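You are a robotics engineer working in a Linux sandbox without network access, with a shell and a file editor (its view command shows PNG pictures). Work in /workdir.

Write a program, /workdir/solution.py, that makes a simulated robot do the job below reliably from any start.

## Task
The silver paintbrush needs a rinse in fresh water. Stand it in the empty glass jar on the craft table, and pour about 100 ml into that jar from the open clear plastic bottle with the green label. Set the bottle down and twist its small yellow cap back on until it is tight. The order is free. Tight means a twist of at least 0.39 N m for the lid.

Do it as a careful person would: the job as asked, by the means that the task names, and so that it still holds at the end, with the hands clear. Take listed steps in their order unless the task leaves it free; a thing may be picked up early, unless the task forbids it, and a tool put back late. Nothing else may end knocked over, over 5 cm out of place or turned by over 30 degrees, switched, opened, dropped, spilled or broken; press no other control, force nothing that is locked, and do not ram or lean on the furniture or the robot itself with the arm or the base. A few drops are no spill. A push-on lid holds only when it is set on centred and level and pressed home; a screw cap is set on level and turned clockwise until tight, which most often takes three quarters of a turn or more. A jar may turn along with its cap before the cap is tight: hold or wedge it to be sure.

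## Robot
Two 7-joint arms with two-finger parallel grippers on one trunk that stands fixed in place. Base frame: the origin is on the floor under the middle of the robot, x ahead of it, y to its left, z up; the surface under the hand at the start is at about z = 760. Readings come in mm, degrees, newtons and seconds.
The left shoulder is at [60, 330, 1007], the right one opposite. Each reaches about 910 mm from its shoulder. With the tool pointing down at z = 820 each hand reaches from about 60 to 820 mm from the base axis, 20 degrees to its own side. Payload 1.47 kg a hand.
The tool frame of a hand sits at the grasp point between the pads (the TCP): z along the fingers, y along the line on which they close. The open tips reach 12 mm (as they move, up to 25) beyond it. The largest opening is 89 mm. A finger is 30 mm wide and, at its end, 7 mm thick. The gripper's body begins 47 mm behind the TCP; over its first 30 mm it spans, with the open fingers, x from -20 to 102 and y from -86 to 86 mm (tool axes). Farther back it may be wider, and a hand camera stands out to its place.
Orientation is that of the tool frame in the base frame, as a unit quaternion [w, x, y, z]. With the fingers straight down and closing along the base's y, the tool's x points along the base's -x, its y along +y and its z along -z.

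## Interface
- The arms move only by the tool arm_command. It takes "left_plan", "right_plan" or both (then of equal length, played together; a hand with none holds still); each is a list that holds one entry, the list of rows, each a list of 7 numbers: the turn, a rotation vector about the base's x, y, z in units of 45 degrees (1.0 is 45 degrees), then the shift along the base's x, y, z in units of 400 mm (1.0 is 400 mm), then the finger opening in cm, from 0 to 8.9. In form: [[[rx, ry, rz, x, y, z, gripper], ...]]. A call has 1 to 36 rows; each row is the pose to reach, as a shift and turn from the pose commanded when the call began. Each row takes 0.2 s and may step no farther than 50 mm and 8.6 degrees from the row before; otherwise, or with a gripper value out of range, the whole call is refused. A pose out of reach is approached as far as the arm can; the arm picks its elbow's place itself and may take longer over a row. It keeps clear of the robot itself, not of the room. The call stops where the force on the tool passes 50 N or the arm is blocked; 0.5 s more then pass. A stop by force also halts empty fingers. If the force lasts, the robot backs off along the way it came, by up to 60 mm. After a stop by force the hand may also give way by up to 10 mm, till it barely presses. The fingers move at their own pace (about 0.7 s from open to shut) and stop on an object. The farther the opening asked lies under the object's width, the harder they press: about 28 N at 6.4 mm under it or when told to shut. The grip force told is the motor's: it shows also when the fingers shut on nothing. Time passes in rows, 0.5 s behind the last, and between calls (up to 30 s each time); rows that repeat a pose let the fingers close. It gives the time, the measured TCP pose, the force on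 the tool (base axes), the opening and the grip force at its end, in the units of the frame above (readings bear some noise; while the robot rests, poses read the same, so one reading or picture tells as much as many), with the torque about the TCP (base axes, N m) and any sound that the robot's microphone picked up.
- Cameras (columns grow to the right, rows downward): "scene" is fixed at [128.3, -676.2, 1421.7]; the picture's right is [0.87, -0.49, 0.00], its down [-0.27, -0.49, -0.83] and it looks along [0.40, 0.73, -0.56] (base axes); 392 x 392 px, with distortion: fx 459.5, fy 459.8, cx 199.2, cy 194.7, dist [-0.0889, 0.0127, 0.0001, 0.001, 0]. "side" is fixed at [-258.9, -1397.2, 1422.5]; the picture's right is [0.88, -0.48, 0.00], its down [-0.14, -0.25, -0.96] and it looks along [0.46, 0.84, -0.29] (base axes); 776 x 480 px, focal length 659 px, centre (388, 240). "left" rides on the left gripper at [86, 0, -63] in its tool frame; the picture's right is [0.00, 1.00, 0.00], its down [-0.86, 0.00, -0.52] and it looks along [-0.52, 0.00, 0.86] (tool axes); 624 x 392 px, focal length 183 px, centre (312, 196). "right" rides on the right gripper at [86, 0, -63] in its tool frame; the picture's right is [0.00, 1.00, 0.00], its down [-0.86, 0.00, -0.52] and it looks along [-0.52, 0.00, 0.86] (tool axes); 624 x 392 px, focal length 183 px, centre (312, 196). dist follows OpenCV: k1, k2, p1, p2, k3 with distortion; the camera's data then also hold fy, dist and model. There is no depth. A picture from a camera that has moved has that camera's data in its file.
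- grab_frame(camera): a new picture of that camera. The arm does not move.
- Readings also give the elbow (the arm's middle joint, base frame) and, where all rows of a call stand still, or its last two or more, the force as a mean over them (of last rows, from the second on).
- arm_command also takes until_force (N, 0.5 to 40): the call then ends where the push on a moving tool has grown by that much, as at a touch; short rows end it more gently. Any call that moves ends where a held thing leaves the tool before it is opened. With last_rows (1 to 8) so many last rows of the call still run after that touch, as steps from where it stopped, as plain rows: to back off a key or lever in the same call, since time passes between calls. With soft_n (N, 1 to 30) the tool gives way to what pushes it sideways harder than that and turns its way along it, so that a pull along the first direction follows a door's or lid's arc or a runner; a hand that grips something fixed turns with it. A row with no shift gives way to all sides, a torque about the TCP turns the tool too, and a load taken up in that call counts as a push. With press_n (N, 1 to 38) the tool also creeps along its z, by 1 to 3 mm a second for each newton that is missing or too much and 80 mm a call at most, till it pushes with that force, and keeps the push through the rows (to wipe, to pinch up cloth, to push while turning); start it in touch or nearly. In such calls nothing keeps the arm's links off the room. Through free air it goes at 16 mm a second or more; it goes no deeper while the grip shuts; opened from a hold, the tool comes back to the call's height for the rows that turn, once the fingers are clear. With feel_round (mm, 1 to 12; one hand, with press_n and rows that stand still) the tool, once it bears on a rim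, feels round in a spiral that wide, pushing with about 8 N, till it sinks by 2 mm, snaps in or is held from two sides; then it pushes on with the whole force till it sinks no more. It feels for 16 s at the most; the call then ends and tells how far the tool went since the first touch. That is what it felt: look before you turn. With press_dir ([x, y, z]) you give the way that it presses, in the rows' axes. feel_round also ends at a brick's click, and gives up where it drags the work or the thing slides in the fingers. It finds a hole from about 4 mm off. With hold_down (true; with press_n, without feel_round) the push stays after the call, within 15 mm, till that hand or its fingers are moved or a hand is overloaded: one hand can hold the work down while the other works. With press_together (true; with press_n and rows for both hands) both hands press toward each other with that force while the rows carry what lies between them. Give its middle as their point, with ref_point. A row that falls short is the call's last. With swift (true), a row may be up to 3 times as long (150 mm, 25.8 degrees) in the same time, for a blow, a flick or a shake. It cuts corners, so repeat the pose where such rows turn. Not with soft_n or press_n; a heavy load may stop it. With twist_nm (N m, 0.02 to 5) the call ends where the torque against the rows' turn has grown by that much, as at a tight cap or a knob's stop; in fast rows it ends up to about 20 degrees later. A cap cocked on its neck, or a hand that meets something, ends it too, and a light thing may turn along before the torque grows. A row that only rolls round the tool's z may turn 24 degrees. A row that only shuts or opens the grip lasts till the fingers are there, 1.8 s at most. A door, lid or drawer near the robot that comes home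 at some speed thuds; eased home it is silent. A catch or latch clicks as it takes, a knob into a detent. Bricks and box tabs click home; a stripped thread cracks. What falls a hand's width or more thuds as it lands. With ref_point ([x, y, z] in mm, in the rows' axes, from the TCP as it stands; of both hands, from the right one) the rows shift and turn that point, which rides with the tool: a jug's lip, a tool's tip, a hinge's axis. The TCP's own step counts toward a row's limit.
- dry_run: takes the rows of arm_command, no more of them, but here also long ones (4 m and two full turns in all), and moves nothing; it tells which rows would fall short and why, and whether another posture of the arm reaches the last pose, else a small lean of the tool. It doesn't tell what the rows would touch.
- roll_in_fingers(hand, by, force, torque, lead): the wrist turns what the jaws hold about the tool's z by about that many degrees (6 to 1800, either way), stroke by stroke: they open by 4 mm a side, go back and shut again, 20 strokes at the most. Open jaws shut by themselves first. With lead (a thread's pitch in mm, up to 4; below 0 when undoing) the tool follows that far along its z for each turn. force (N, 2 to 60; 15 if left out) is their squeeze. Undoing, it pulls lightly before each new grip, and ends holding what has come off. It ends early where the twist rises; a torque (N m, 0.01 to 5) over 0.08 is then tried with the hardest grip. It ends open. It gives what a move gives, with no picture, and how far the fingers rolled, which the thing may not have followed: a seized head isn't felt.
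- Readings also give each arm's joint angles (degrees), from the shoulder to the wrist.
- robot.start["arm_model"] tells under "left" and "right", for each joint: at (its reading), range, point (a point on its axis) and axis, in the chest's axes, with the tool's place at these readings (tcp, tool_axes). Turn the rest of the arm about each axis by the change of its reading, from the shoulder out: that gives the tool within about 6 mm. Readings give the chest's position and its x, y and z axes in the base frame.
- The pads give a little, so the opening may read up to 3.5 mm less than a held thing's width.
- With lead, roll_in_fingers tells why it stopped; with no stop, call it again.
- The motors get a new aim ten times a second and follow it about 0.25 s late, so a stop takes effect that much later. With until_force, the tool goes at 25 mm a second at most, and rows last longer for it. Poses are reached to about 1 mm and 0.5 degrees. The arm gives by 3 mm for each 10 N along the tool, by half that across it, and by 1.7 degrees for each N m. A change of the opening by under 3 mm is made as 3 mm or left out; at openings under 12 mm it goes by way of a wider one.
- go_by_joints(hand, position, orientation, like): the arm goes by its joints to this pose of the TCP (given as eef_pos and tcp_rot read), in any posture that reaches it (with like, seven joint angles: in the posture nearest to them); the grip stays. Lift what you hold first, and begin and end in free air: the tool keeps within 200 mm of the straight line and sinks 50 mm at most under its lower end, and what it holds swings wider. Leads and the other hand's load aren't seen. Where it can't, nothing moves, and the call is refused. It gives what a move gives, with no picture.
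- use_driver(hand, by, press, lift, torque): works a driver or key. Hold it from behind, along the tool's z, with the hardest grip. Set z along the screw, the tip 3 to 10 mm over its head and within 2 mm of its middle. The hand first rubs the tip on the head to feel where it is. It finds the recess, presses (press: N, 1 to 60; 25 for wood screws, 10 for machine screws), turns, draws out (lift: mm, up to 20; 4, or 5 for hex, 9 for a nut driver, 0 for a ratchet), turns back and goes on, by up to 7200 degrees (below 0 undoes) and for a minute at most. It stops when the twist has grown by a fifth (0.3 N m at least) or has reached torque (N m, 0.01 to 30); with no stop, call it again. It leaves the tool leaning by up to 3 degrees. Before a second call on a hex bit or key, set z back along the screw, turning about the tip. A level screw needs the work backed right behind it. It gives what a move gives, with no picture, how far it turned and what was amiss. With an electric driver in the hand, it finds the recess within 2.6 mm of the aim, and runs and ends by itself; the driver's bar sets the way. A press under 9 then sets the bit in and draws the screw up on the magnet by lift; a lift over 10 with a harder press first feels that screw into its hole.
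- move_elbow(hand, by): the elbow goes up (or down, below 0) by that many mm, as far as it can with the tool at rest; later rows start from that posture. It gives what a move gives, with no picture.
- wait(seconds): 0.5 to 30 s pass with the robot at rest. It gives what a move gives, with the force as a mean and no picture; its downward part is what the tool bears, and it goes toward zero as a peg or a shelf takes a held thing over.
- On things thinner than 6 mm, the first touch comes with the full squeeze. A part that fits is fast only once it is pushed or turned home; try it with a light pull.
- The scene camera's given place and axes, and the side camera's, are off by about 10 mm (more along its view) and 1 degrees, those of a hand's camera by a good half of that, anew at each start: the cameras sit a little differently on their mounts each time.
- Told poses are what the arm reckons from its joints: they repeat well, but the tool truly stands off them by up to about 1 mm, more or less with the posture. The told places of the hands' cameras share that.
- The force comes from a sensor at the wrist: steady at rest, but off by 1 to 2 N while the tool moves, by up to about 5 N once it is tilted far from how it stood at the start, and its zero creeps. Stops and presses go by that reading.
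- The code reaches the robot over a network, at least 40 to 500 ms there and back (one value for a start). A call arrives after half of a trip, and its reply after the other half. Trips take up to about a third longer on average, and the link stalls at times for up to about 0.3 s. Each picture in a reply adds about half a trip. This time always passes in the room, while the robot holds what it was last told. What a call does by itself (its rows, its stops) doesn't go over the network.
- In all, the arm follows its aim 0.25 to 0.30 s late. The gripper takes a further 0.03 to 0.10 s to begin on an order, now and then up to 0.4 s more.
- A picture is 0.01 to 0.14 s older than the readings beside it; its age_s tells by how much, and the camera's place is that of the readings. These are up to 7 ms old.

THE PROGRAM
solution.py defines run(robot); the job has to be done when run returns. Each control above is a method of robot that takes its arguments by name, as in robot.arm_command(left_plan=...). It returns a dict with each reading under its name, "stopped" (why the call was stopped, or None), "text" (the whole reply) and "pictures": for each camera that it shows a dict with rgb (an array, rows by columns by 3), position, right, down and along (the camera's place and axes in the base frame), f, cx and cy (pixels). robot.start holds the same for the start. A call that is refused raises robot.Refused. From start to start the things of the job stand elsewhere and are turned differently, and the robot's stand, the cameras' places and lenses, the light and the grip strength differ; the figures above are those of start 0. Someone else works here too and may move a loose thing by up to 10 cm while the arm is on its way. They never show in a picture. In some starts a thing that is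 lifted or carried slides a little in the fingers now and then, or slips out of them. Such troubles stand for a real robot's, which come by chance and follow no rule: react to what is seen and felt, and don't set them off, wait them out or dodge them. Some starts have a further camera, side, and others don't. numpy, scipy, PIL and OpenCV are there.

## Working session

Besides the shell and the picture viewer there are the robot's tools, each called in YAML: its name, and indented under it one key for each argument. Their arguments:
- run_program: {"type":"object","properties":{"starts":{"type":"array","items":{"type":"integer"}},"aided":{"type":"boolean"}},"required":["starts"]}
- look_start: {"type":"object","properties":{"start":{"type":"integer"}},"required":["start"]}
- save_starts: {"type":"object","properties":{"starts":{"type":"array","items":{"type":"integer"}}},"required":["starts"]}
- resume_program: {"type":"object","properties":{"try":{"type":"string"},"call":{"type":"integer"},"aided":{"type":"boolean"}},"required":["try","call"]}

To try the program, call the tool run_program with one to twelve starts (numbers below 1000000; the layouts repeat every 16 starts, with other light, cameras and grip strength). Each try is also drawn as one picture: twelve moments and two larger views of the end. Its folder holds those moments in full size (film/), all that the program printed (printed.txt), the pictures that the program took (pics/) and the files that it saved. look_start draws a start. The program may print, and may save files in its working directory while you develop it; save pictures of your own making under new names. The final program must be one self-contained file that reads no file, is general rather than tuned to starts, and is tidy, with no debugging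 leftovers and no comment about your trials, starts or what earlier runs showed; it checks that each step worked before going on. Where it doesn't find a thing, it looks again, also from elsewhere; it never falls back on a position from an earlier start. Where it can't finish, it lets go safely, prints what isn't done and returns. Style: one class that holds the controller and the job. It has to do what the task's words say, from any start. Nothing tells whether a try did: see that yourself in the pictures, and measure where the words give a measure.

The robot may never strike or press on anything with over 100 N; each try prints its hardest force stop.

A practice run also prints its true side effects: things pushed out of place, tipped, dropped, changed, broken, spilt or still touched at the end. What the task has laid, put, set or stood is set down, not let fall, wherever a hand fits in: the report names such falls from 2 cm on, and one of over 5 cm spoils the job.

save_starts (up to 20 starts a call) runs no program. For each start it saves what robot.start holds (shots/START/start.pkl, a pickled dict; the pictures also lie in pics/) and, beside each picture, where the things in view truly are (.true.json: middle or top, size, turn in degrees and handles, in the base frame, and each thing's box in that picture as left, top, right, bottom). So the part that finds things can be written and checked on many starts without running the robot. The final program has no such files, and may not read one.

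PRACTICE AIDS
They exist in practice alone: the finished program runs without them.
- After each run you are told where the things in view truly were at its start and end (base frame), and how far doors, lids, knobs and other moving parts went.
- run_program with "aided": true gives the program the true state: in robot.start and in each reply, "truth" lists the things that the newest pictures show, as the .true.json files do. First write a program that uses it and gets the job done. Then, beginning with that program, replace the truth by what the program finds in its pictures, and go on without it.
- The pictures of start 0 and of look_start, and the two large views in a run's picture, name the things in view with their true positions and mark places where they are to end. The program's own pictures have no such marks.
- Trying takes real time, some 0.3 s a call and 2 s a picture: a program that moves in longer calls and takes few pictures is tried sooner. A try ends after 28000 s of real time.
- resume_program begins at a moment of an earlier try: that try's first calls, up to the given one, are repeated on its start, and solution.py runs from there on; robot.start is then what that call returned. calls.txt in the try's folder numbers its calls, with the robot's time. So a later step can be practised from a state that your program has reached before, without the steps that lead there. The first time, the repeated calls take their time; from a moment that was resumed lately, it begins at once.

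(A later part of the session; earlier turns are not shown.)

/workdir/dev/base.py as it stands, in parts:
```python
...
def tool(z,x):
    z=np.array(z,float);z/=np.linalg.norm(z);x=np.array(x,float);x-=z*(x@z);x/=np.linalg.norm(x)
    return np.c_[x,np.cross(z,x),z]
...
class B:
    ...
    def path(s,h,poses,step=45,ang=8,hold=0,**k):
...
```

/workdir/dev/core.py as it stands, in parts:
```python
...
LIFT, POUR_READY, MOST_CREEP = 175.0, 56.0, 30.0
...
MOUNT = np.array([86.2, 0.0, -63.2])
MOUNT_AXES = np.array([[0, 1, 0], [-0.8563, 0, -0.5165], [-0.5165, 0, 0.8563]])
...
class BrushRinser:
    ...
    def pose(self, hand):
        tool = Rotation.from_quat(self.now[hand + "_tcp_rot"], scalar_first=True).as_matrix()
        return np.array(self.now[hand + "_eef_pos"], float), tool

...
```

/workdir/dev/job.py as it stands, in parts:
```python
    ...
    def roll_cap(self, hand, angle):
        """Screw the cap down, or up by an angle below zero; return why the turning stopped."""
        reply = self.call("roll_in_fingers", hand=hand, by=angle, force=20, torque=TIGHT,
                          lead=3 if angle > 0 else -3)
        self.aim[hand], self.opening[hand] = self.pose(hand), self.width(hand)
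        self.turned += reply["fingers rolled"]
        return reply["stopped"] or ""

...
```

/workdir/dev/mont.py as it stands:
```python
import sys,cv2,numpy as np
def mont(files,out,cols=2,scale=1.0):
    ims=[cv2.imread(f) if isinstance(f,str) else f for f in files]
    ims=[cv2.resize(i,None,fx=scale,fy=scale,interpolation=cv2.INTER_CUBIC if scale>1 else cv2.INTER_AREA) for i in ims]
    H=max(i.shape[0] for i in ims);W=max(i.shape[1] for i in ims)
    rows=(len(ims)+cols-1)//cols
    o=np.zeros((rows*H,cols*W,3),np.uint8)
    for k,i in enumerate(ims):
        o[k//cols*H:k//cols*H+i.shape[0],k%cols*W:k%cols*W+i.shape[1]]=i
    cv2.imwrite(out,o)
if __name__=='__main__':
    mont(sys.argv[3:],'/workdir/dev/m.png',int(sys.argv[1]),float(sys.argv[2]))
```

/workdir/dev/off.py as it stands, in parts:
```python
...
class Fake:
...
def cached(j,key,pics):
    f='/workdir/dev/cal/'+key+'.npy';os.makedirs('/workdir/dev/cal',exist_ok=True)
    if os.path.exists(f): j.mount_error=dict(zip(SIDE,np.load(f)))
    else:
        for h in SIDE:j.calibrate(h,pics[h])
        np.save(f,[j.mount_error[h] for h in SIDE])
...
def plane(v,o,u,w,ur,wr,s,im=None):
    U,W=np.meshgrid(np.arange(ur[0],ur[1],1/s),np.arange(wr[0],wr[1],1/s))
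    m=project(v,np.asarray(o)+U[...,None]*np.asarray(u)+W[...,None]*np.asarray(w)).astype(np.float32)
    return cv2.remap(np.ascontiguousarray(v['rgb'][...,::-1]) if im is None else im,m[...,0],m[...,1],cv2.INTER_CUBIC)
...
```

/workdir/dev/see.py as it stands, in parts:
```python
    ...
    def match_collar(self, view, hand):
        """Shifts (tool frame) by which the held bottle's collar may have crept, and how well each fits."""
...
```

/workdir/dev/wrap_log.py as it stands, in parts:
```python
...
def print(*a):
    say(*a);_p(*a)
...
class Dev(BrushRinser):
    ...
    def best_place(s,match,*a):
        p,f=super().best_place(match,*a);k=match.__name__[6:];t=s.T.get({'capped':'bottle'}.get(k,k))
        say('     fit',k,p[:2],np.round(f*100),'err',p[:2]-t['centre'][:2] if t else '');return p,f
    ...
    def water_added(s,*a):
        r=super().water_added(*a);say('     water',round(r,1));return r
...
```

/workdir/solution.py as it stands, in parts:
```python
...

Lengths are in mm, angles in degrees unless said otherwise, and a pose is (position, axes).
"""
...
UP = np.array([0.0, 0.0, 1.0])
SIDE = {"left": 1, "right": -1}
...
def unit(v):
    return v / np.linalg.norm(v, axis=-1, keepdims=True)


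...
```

run_program:
  starts: [427,428,429,430,431,432,433,434,435,436,437,438]

```text
start 427: the program ran to its end; ended at 387 s after 187 calls; force stops 0; side effects: none; picture: runs/039_start427/film.png
truly, at the start (base frame, mm): round paintbrush middle [676.0, -2.0, 777.0], turned 90.0 degrees; rinse jar top [321.0, 46.0, 765.0], turned -3.0 degrees; water bottle middle [550.0, -83.0, 866.0], turned 16.0 degrees; rinsing jar middle [321.0, 46.0, 810.0], turned -3.0 degrees; lid middle [400.0, 120.0, 766.0], turned -90.0 degrees
truly, at the end (base frame, mm): round paintbrush middle [304.0, 30.0, 852.0], turned 41.0 degrees; rinse jar top [321.0, 46.0, 765.0], turned -3.0 degrees; water bottle middle [549.0, -83.0, 866.0], turned 15.0 degrees; rinsing jar middle [321.0, 46.0, 810.0], turned -3.0 degrees

start 428: the program ran to its end; ended at 377 s after 205 calls; force stops 0; side effects: none; picture: runs/039_start428/film.png
truly, at the start (base frame, mm): round paintbrush middle [676.0, 49.0, 777.0], turned 90.0 degrees; rinse jar top [430.0, -322.0, 765.0], turned 2.0 degrees; water bottle middle [521.0, -70.0, 866.0], turned 153.0 degrees; rinsing jar middle [430.0, -322.0, 810.0], turned 2.0 degrees; lid middle [400.0, 170.0, 766.0], turned -90.0 degrees
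truly, at the end (base frame, mm): round paintbrush middle [419.0, -342.0, 852.0], turned 61.0 degrees; rinse jar top [430.0, -322.0, 765.0], turned 2.0 degrees; water bottle middle [519.0, -66.0, 866.0], turned 150.0 degrees; rinsing jar middle [430.0, -322.0, 810.0], turned 2.0 degrees; lid middle [519.0, -66.0, 970.0], turned -1.0 degrees
truly, parts that move: stamp press lid turns from 0 (shut) to 178 (open) degrees: -0.2 at the start, -0.2 to -0.2 on the way, -0.2 at the end

start 429: the program ran to its end; ended at 486 s after 222 calls; force stops 0; side effects: none; picture: runs/039_start429/film.png
truly, at the start (base frame, mm): round paintbrush middle [676.0, -51.0, 777.0], turned 90.0 degrees; rinse jar top [334.0, -322.0, 765.0], turned -14.0 degrees; water bottle middle [298.0, -31.0, 866.0], turned 85.0 degrees; rinsing jar middle [334.0, -322.0, 810.0], turned -14.0 degrees; lid middle [400.0, 70.0, 766.0], turned -90.0 degrees
truly, at the end (base frame, mm): round paintbrush middle [317.0, -329.0, 852.0], turned 19.0 degrees; rinse jar top [339.0, -320.0, 765.0], turned -13.0 degrees; water bottle middle [283.0, -30.0, 866.0], turned 75.0 degrees; rinsing jar middle [339.0, -320.0, 810.0], turned -13.0 degrees; lid middle [283.0, -30.0, 970.0], turned 8.0 degrees

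start 430: the program ran to its end; ended at 408 s after 189 calls; force stops 0; side effects: none; picture: runs/039_start430/film.png
truly, at the start (base frame, mm): round paintbrush middle [626.0, -52.0, 777.0], turned 90.0 degrees; rinse jar top [320.0, -340.0, 765.0], turned -84.0 degrees; water bottle middle [328.0, 3.0, 866.0], turned -76.0 degrees; rinsing jar middle [320.0, -340.0, 810.0], turned -84.0 degrees; black paint pan middle [598.0, 85.0, 774.0], turned -60.0 degrees; sepia paint pan middle [571.0, 133.0, 774.0], turned -60.0 degrees; white paint pan middle [626.0, 37.0, 774.0], turned -60.0 degrees; rust paint pan middle [544.0, 180.0, 774.0], turned -60.0 degrees; indigo paint pan middle [635.0, 106.0, 774.0], turned -60.0 degrees; navy paint pan middle [608.0, 153.0, 774.0], turned -60.0 degrees; purple paint pan middle [662.0, 58.0, 774.0], turned -60.0 degrees; violet paint pan middle [581.0, 201.0, 774.0], turned -60.0 degrees; watercolour box middle [623.0, 162.0, 770.0], turned -60.0 degrees; ochre paint pan middle [517.0, 228.0, 773.0], turned -60.0 degrees; mint paint pan middle [672.0, 127.0, 774.0], turned -60.0 degrees; teal paint pan middle [645.0, 174.0, 774.0], turned -60.0 degrees
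truly, at the end (base frame, mm): round paintbrush middle [317.0, -320.0, 852.0], turned -83.0 degrees; rinse jar top [320.0, -342.0, 765.0], turned -83.0 degrees; water bottle middle [328.0, 3.0, 866.0], turned -76.0 degrees; rinsing jar middle [320.0, -342.0, 810.0], turned -83.0 degrees; sponge middle [515.0, 420.0, 776.0]; happy birthday stamp middle [525.0, -520.0, 774.0], turned -86.0 degrees
truly, parts that move: stamp press lid turns from 0 (shut) to 178 (open) degrees: -0.2 at the start, -0.2 to -0.2 on the way, -0.2 at the end

start 431: the program ran to its end; ended at 594 s after 280 calls; force stops 0; side effects: none; picture: runs/039_start431/film.png
truly, at the start (base frame, mm): round paintbrush middle [626.0, 48.0, 777.0], turned 90.0 degrees; rinse jar top [327.0, 72.0, 765.0], turned -132.0 degrees; water bottle middle [540.0, -38.0, 866.0], turned 27.0 degrees; rinsing jar middle [327.0, 72.0, 810.0], turned -132.0 degrees; lid middle [350.0, 170.0, 766.0], turned -90.0 degrees; blank card middle [595.0, -285.0, 762.0], turned -92.0 degrees
truly, at the end (base frame, mm): round paintbrush middle [246.0, 89.0, 852.0], turned 22.0 degrees; rinse jar top [267.0, 99.0, 765.0], turned -130.0 degrees; water bottle middle [540.0, -48.0, 866.0], turned 13.0 degrees; rinsing jar middle [267.0, 99.0, 810.0], turned -130.0 degrees; happy birthday stamp middle [525.0, -420.0, 774.0], turned -86.0 degrees; sponge middle [515.0, 520.0, 776.0]; ochre paint pan middle [517.0, 328.0, 773.0], turned -60.0 degrees

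start 432: the program ran to its end; ended at 376 s after 204 calls; force stops 0; side effects: none; picture: runs/039_start432/film.png
truly, at the start (base frame, mm): round paintbrush middle [626.0, -52.0, 777.0], turned 90.0 degrees; rinse jar top [324.0, -156.0, 765.0], turned -31.0 degrees; water bottle middle [421.0, -47.0, 866.0], turned -77.0 degrees; rinsing jar middle [324.0, -156.0, 810.0], turned -31.0 degrees; lid middle [350.0, 70.0, 766.0], turned -90.0 degrees; blank card middle [595.0, -385.0, 762.0], turned -92.0 degrees
truly, at the end (base frame, mm): round paintbrush middle [341.0, -171.0, 852.0], turned 140.0 degrees; rinse jar top [324.0, -156.0, 765.0], turned -31.0 degrees; water bottle middle [421.0, -49.0, 866.0], turned -77.0 degrees; rinsing jar middle [324.0, -156.0, 810.0], turned -31.0 degrees; lid middle [421.0, -49.0, 970.0], turned 7.0 degrees; sponge middle [515.0, 420.0, 776.0]; happy birthday stamp middle [525.0, -520.0, 774.0], turned -86.0 degrees

start 433: the program ran to its end; ended at 573 s after 249 calls; force stops 0; side effects: none; picture: runs/039_start433/film.png
truly, at the start (base frame, mm): round paintbrush middle [676.0, -2.0, 777.0], turned 90.0 degrees; rinse jar top [341.0, -227.0, 765.0], turned -159.0 degrees; water bottle middle [497.0, -54.0, 866.0], turned -122.0 degrees; rinsing jar middle [341.0, -227.0, 810.0], turned -159.0 degrees; lid middle [400.0, 120.0, 766.0], turned -90.0 degrees
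truly, at the end (base frame, mm): round paintbrush middle [319.0, -229.0, 852.0], turned 0.0 degrees; rinse jar top [342.0, -227.0, 765.0], turned -159.0 degrees; water bottle middle [496.0, -51.0, 866.0], turned -124.0 degrees; rinsing jar middle [342.0, -227.0, 810.0], turned -159.0 degrees; lid middle [496.0, -51.0, 970.0], turned 17.0 degrees

start 434: the program ran to its end; ended at 475 s after 228 calls; force stops 0; side effects: none; picture: runs/039_start434/film.png
truly, at the start (base frame, mm): round paintbrush middle [626.0, -2.0, 777.0], turned 90.0 degrees; rinse jar top [322.0, -28.0, 765.0], turned 83.0 degrees; water bottle middle [332.0, 218.0, 866.0], turned -143.0 degrees; rinsing jar middle [322.0, -28.0, 810.0], turned 83.0 degrees; lid middle [350.0, 120.0, 766.0], turned -90.0 degrees; ochre paint pan middle [517.0, 278.0, 773.0], turned -60.0 degrees; rust paint pan middle [544.0, 230.0, 774.0], turned -60.0 degrees; cobalt paint pan middle [554.0, 299.0, 773.0], turned -60.0 degrees; sepia paint pan middle [571.0, 183.0, 774.0], turned -60.0 degrees
truly, at the end (base frame, mm): round paintbrush middle [351.0, -100.0, 852.0], turned 161.0 degrees; rinse jar top [330.0, -91.0, 765.0], turned 82.0 degrees; water bottle middle [331.0, 219.0, 866.0], turned -147.0 degrees; rinsing jar middle [330.0, -91.0, 810.0], turned 82.0 degrees; lid middle [331.0, 219.0, 970.0], turned 50.0 degrees; sponge middle [515.0, 470.0, 776.0]; happy birthday stamp middle [525.0, -470.0, 774.0], turned -86.0 degrees

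start 435: the program ran to its end; ended at 433 s after 180 calls; force stops 0; side effects: none; picture: runs/039_start435/film.png
truly, at the start (base frame, mm): round paintbrush middle [626.0, -52.0, 777.0], turned 90.0 degrees; rinse jar top [400.0, -385.0, 765.0], turned 172.0 degrees; water bottle middle [221.0, -104.0, 866.0], turned -107.0 degrees; rinsing jar middle [400.0, -385.0, 810.0], turned 172.0 degrees; lid middle [350.0, 70.0, 766.0], turned -90.0 degrees; balloon card middle [596.0, -38.0, 760.0], turned -90.0 degrees; black paint pan middle [598.0, 85.0, 774.0], turned -60.0 degrees; sepia paint pan middle [571.0, 133.0, 774.0], turned -60.0 degrees; white paint pan middle [626.0, 37.0, 774.0], turned -60.0 degrees; rust paint pan middle [544.0, 180.0, 774.0], turned -60.0 degrees; indigo paint pan middle [635.0, 106.0, 774.0], turned -60.0 degrees; navy paint pan middle [608.0, 153.0, 774.0], turned -60.0 degrees; purple paint pan middle [662.0, 58.0, 774.0], turned -60.0 degrees; ochre paint pan middle [517.0, 228.0, 773.0], turned -60.0 degrees; violet paint pan middle [581.0, 201.0, 774.0], turned -60.0 degrees; watercolour box middle [623.0, 162.0, 770.0], turned -60.0 degrees
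truly, at the end (base frame, mm): round paintbrush middle [401.0, -407.0, 852.0], turned 99.0 degrees; rinse jar top [400.0, -383.0, 765.0], turned 172.0 degrees; water bottle middle [220.0, -104.0, 866.0], turned -107.0 degrees; rinsing jar middle [400.0, -383.0, 810.0], turned 172.0 degrees; lid middle [220.0, -104.0, 970.0], turned 4.0 degrees; sponge middle [515.0, 420.0, 776.0]; happy birthday stamp middle [525.0, -520.0, 774.0], turned -86.0 degrees

start 436: the program ran to its end; ended at 398 s after 192 calls; force stops 0; side effects: none; picture: runs/039_start436/film.png
truly, at the start (base frame, mm): round paintbrush middle [676.0, -52.0, 777.0], turned 90.0 degrees; rinse jar top [306.0, -317.0, 765.0], turned 71.0 degrees; water bottle middle [379.0, -12.0, 866.0], turned -51.0 degrees; rinsing jar middle [306.0, -317.0, 810.0], turned 71.0 degrees; lid middle [400.0, 70.0, 766.0], turned -90.0 degrees
truly, at the end (base frame, mm): round paintbrush middle [286.0, -324.0, 852.0], turned 18.0 degrees; rinse jar top [308.0, -316.0, 765.0], turned 71.0 degrees; water bottle middle [378.0, -12.0, 866.0], turned -50.0 degrees; rinsing jar middle [308.0, -316.0, 810.0], turned 71.0 degrees; lid middle [378.0, -12.0, 970.0], turned 2.0 degrees

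start 437: the program ran to its end; ended at 401 s after 218 calls; force stops 0; side effects: none; picture: runs/039_start437/film.png
truly, at the start (base frame, mm): round paintbrush middle [626.0, -52.0, 777.0], turned 90.0 degrees; rinse jar top [357.0, -420.0, 765.0], turned -53.0 degrees; water bottle middle [231.0, 78.0, 866.0], turned -74.0 degrees; rinsing jar middle [357.0, -420.0, 810.0], turned -53.0 degrees; lid middle [350.0, 70.0, 766.0], turned -90.0 degrees
truly, at the end (base frame, mm): round paintbrush middle [361.0, -443.0, 851.0], turned 102.0 degrees; rinse jar top [357.0, -420.0, 765.0], turned -53.0 degrees; water bottle middle [228.0, 79.0, 866.0], turned -75.0 degrees; rinsing jar middle [357.0, -420.0, 810.0], turned -53.0 degrees; lid middle [228.0, 79.0, 970.0], turned 7.0 degrees; sponge middle [515.0, 420.0, 776.0]; happy birthday stamp middle [525.0, -520.0, 774.0], turned -86.0 degrees
truly, parts that move: stamp press lid turns from 0 (shut) to 178 (open) degrees: -0.2 at the start, -0.2 to -0.2 on the way, -0.2 at the end

start 438: the program ran to its end; ended at 463 s after 225 calls; force stops 0; side effects: none; picture: runs/039_start438/film.png
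truly, at the start (base frame, mm): round paintbrush middle [626.0, -51.0, 777.0], turned 90.0 degrees; rinse jar top [264.0, -340.0, 765.0], turned 90.0 degrees; water bottle middle [263.0, 13.0, 866.0], turned -48.0 degrees; rinsing jar middle [264.0, -340.0, 810.0], turned 90.0 degrees; lid middle [350.0, 70.0, 766.0], turned -90.0 degrees; sepia paint pan middle [571.0, 133.0, 774.0], turned -60.0 degrees; rust paint pan middle [544.0, 180.0, 774.0], turned -60.0 degrees; black paint pan middle [598.0, 85.0, 774.0], turned -60.0 degrees; ochre paint pan middle [517.0, 228.0, 773.0], turned -60.0 degrees; white paint pan middle [626.0, 37.0, 774.0], turned -60.0 degrees; balloon card middle [596.0, -38.0, 760.0], turned -90.0 degrees; navy paint pan middle [608.0, 154.0, 774.0], turned -60.0 degrees; violet paint pan middle [581.0, 201.0, 774.0], turned -60.0 degrees; indigo paint pan middle [635.0, 106.0, 774.0], turned -60.0 degrees; cobalt paint pan middle [554.0, 249.0, 773.0], turned -60.0 degrees; watercolour box middle [623.0, 162.0, 770.0], turned -60.0 degrees
truly, at the end (base frame, mm): round paintbrush middle [292.0, -404.0, 852.0], turned 20.0 degrees; rinse jar top [313.0, -395.0, 765.0], turned 88.0 degrees; water bottle middle [261.0, 14.0, 866.0], turned -47.0 degrees; rinsing jar middle [313.0, -395.0, 810.0], turned 88.0 degrees; sponge middle [515.0, 420.0, 776.0]; happy birthday stamp middle [525.0, -520.0, 774.0], turned -86.0 degrees; lid middle [261.0, 14.0, 970.0], turned 0.0 degrees
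```

```bash
cd /workdir/dev; cmp ../solution.py ../runs/039_start427/solution.py && echo same; for r in ../runs/039_*; do echo "$(basename $r) printed=[$(cat $r/printed.txt | tr '\n' ' ' | cut -c1-200)] rolls=$(grep -c roll_in $r/calls.txt) waits=$(grep -c ' wait' $r/calls.txt) pics=$(ls $r/pics/*.png | wc -l)"; done; ls ../runs/039_start427/film
cat > vf.py <<'E'
# water level of runs of the final build, from the saved pictures alone
import sys,glob,json,os,numpy as np,cv2
from off import *
JAR=json.loads(sys.argv[2]);ims=[]
def load(f):
    d=json.load(open(f));rgb=cv2.imread(f[:-5]+'.png')[...,::-1]
    return dict(place=np.array(d['position']),axes=np.array([d['right'],d['down'],d['along']]),f=d['f'],centre=np.array([d['cx'],d['cy']])-.5,rgb=rgb,light=np.log(rgb.astype(np.float32)+8).mean(2),name=os.path.basename(f)[:-5])
for run in sorted(glob.glob(f'/workdir/runs/{sys.argv[1]}_*')):
    n=run.split('start')[1];series=[]
    for h in SIDE:
        last=None
        for f in sorted(glob.glob(f'{run}/pics/*_{h}.json')):
            p=np.array(json.load(open(f))['position'])
            if last is None or np.linalg.norm(p-last)>2:series.append([])
            series[-1].append(f);last=p
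    series=sorted(s for s in series if len(s)>6)
    for s in series:
        a,b=load(s[1]),load(s[-1]);c=np.r_[JAR[n],760.]
        t=b['place']-c;right=unit(np.cross(UP,t));toward=unit(t*[1,1,0])
        d=cv2.cvtColor(np.clip(110+(b['light']-a['light']-np.median(b['light']-a['light']))*300,0,255).astype(np.uint8),8)
        # plane through the near wall: 4 px to the mm, ticks 5 mm (25 ml) apart
        im=plane(b,c+39.5*toward,right,-UP,(-36,36),(-55,20),2.9,d)
        for z in range(-15,51,5):
            y=int((55-z)*2.9);cv2.line(im,(98,y),(110 if z%20 else 118,y),(0,0,255),1)
        cv2.putText(im,f"{n} {a['name'][:3]}-{b['name'][:3]}",(2,12),0,0.45,(0,255,255),1);ims.append(im)
mont(ims,'m.png',6,1)
E
python vf.py 039 '{"427":[321,46],"428":[430,-322],"429":[334,-322],"430":[320,-340],"431":[267,99],"432":[324,-156],"433":[341,-227],"434":[330,-91],"435":[400,-385],"436":[306,-317],"437":[357,-420],"438":[311,-396]}'
```

```text
same
039_start427 printed=[] rolls=1 waits=1 pics=50
039_start428 printed=[] rolls=1 waits=1 pics=59
039_start429 printed=[] rolls=1 waits=1 pics=58
039_start430 printed=[] rolls=1 waits=1 pics=52
039_start431 printed=[] rolls=1 waits=1 pics=72
039_start432 printed=[] rolls=1 waits=1 pics=60
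039_start433 printed=[] rolls=1 waits=1 pics=63
039_start434 printed=[] rolls=1 waits=1 pics=63
039_start435 printed=[] rolls=1 waits=1 pics=48
039_start436 printed=[] rolls=1 waits=1 pics=54
039_start437 printed=[] rolls=1 waits=1 pics=60
039_start438 printed=[] rolls=1 waits=1 pics=61
00_0s.png
01_20s.png
02_53s.png
03_74s.png
04_95s.png
05_111s.png
06_142s.png
07_168s.png
08_198s.png
09_238s.png
10_330s.png
11_387s.png
```

View /workdir/dev/m.png

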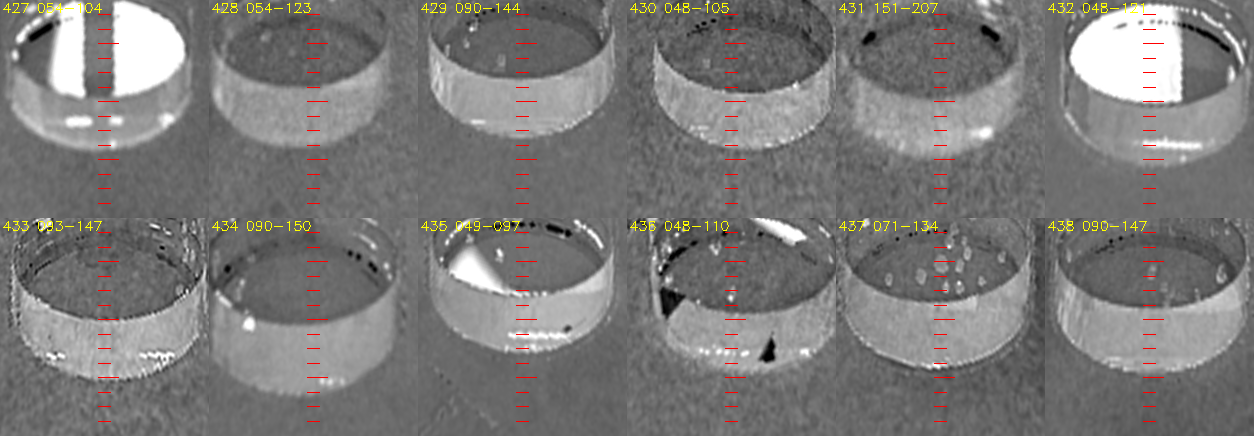

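```bash
cd /workdir/dev; cat > vg.py <<'E'
import sys,glob,json,os,numpy as np,cv2
from off import *
from off import _st
JAR=json.loads(sys.argv[2])
def pic(f):
    d=json.load(open(f));d['rgb']=np.ascontiguousarray(cv2.imread(f[:-5]+'.png')[...,::-1]);return d
for run in sorted(glob.glob(f'/workdir/runs/{sys.argv[1]}_*')):
    n=run.split('start')[1];P={h:pic(f'{run}/pics/000_{h}.json') for h in SIDE}
    j=BrushRinser(Fake(dict(_st,pictures=P)));cached(j,os.path.basename(run),P)
    def view(h,f):
        p=pic(f);told=np.array([p['right'],p['down'],p['along']])
        j.now=dict(_st);j.now[h+'_eef_pos']=np.array(p['position'])-told.T@MOUNT_AXES@MOUNT
        return j.view(h,p)
    for h in SIDE:
        series=[];last=None
        for f in sorted(glob.glob(f'{run}/pics/*_{h}.json')):
            p=np.array(json.load(open(f))['position'])
            if last is None or np.linalg.norm(p-last)>2:series.append([])
            series[-1].append(f);last=p
        for s in series:
            if len(s)>6:
                a=view(h,s[1]);j.at['jar'],fit=j.best_place(j.match_jar,[a],np.r_[JAR[n],760.],16,4)
                print(n,h,j.at['jar'][:2],fit,[round(j.water_added(view(h,f),a,0)) for f in s[-4:]])
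E
python vg.py 039 '{"427":[321,46],"428":[430,-322],"429":[334,-322],"430":[320,-340],"431":[267,99],"432":[324,-156],"433":[341,-227],"434":[330,-91],"435":[400,-385],"436":[306,-317],"437":[357,-420],"438":[311,-396]}'
cat > ve.py <<'E'
import sys,glob,cv2
from mont import mont
ims=[]
for run in sorted(glob.glob(f'/workdir/runs/{sys.argv[1]}_*')):
    im=cv2.imread(sorted(glob.glob(run+'/film/11_*'))[0]);print(im.shape,end='')
    s=420/im.shape[1];im=cv2.resize(im,None,fx=s,fy=s,interpolation=cv2.INTER_AREA)
    cv2.putText(im,run[-3:],(4,16),0,0.6,(0,0,255),2);ims.append(im)
mont(ims,'e.png',4,1)
E
python ve.py 039
```

```text
427 left [316.87  45.47] [0.65] [76, 75, 97, 91]
428 left [ 432.53 -322.53] [0.66] [88, 91, 102, 104]
429 left [ 334.8 -324.4] [0.74] [90, 91, 100, 100]
430 left [ 320.8 -342.4] [0.74] [82, 90, 96, 100]
431 right [265.13 101.  ] [0.68] [81, 92, 95, 100]
432 right [ 317.73 -154.4 ] [0.68] [90, 91, 100, 98]
433 left [ 337.8  -227.53] [0.74] [87, 92, 98, 97]
434 right [329.07 -91.53] [0.77] [91, 90, 98, 106]
435 left [ 398.93 -386.47] [0.66] [82, 91, 98, 102]
436 right [ 306.8  -313.67] [0.75] [85, 91, 96, 97]
437 left [ 356.47 -421.47] [0.71] [82, 92, 97, 106]
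438 left [ 313.13 -398.8 ] [0.69] [88, 88, 98, 105]
(400, 640, 3)(400, 640, 3)(400, 640, 3)(400, 640, 3)(400, 640, 3)(400, 640, 3)(400, 640, 3)(400, 640, 3)(400, 640, 3)(400, 640, 3)(400, 640, 3)(400, 640, 3)
```

View /workdir/dev/e.png

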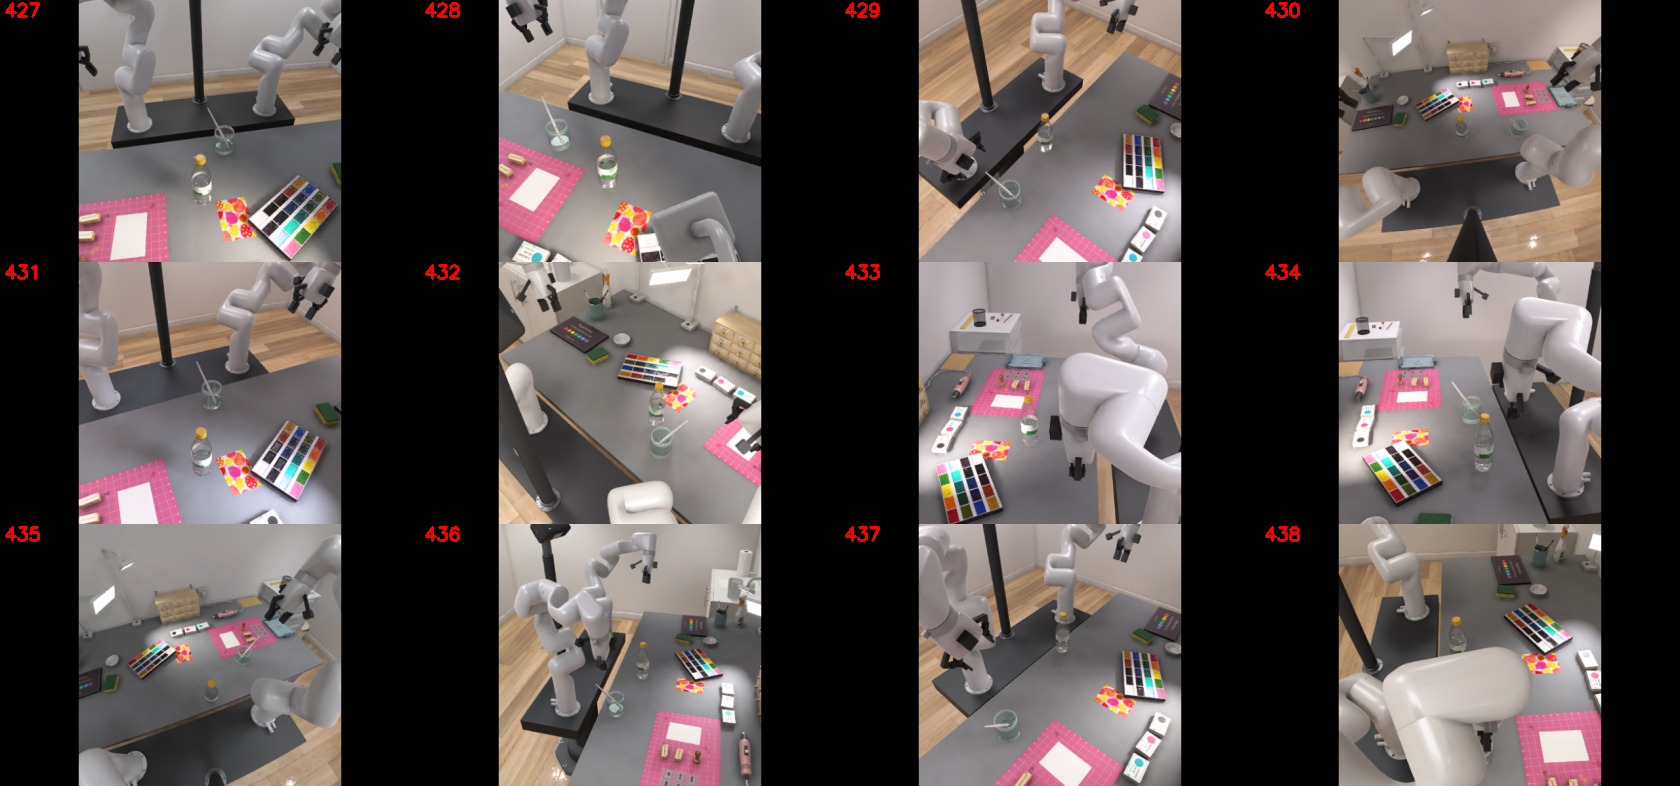

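View /workdir/runs/039_start431/film.png

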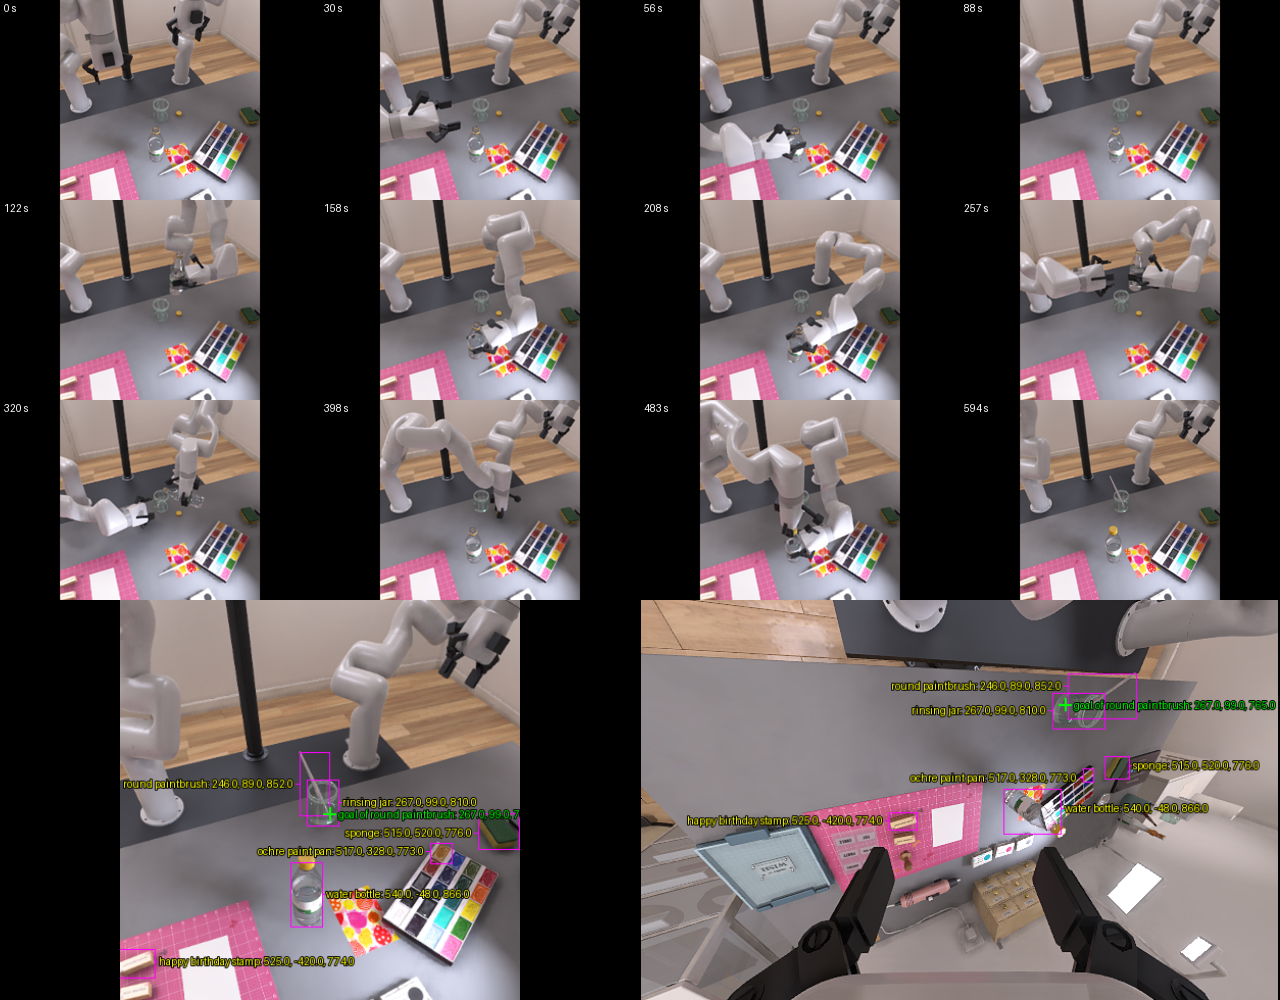

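```bash
cd /workdir/dev; cat > vh.py <<'E'
import sys,glob,json,os,numpy as np,cv2
from off import *
from off import _st
from scipy.spatial.transform import Rotation
def pic(f):
    d=json.load(open(f));d['rgb']=np.ascontiguousarray(cv2.imread(f[:-5]+'.png')[...,::-1]);return d
ims=[]
for run in sorted(glob.glob(f'/workdir/runs/{sys.argv[1]}_*')):
    n=run.split('start')[1];P={h:pic(f'{run}/pics/000_{h}.json') for h in SIDE}
    j=BrushRinser(Fake(dict(_st,pictures=P)));cached(j,os.path.basename(run),P)
    C=[l.split() for l in open(run+'/calls.txt')];w=[int(c[0]) for c in C if c[3]=='wait'][0];r=[int(c[0]) for c in C if c[3]=='roll_in_fingers'][0];out=[]
    for f in sorted(glob.glob(f'{run}/pics/*.json')):
        k,h=os.path.basename(f)[:-5].split('_')
        if h not in SIDE or not 0<int(k)<w:continue
        p=pic(f);told=np.array([p['right'],p['down'],p['along']]);tool=told.T@MOUNT_AXES
        j.now=dict(_st);j.now[h+'_eef_pos']=np.array(p['position'])-tool@MOUNT;j.now[h+'_tcp_rot']=Rotation.from_matrix(tool).as_quat(scalar_first=True)
        c,fit=j.match_collar(j.view(h,p),h);s=fit[c[:,0]<-MOST_CREEP].max()
        if s>0.3 and p['position'][2]<1125:
            out.append((k,h,round(float(s),2)));im=cv2.resize(cv2.imread(f[:-5]+'.png'),None,fx=.5,fy=.5,interpolation=cv2.INTER_AREA);cv2.putText(im,f'{n} {k}',(4,16),0,0.6,(0,0,255),2);ims.append(im)
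    print(n,'calls to pour',w,'pour to twist',r-w,'after twist',len(C)-r,'collar slid:',out)
if ims:mont(ims,'m.png',4,1)
E
python vh.py 039
```

```text
427 calls to pour 41 pour to twist 97 after twist 49 collar slid: []
428 calls to pour 41 pour to twist 115 after twist 49 collar slid: []
429 calls to pour 70 pour to twist 103 after twist 49 collar slid: []
430 calls to pour 36 pour to twist 104 after twist 49 collar slid: []
431 calls to pour 123 pour to twist 108 after twist 49 collar slid: [('031', 'right', 0.69), ('110', 'left', 0.67)]
432 calls to pour 36 pour to twist 119 after twist 49 collar slid: []
433 calls to pour 71 pour to twist 129 after twist 49 collar slid: [('048', 'right', 0.6)]
434 calls to pour 70 pour to twist 109 after twist 49 collar slid: []
435 calls to pour 36 pour to twist 95 after twist 49 collar slid: []
436 calls to pour 36 pour to twist 107 after twist 49 collar slid: []
437 calls to pour 56 pour to twist 113 after twist 49 collar slid: []
438 calls to pour 69 pour to twist 107 after twist 49 collar slid: []
```

View /workdir/dev/m.png

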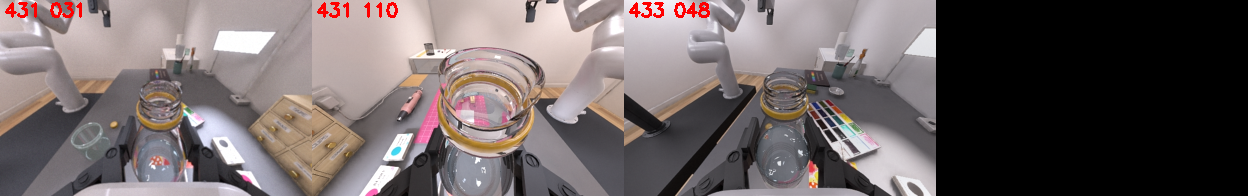

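```bash
cd /workdir/dev; python - <<'E'
import glob,os,cv2
from mont import mont
ims=[]
for n,hi in (('429',66),('437',45)):
    for f in sorted(glob.glob(f'/workdir/runs/039_start{n}/pics/*.png')):
        k,h=os.path.basename(f)[:-4].split('_')
        if h in('left','right') and 0<int(k)<hi:
            im=cv2.resize(cv2.imread(f),None,fx=.45,fy=.45,interpolation=cv2.INTER_AREA);cv2.putText(im,f'{n} {k} {h}',(4,16),0,0.55,(0,0,255),2);ims.append(im)
mont(ims,'m.png',5,1)
E
```

```text
(no output)
```

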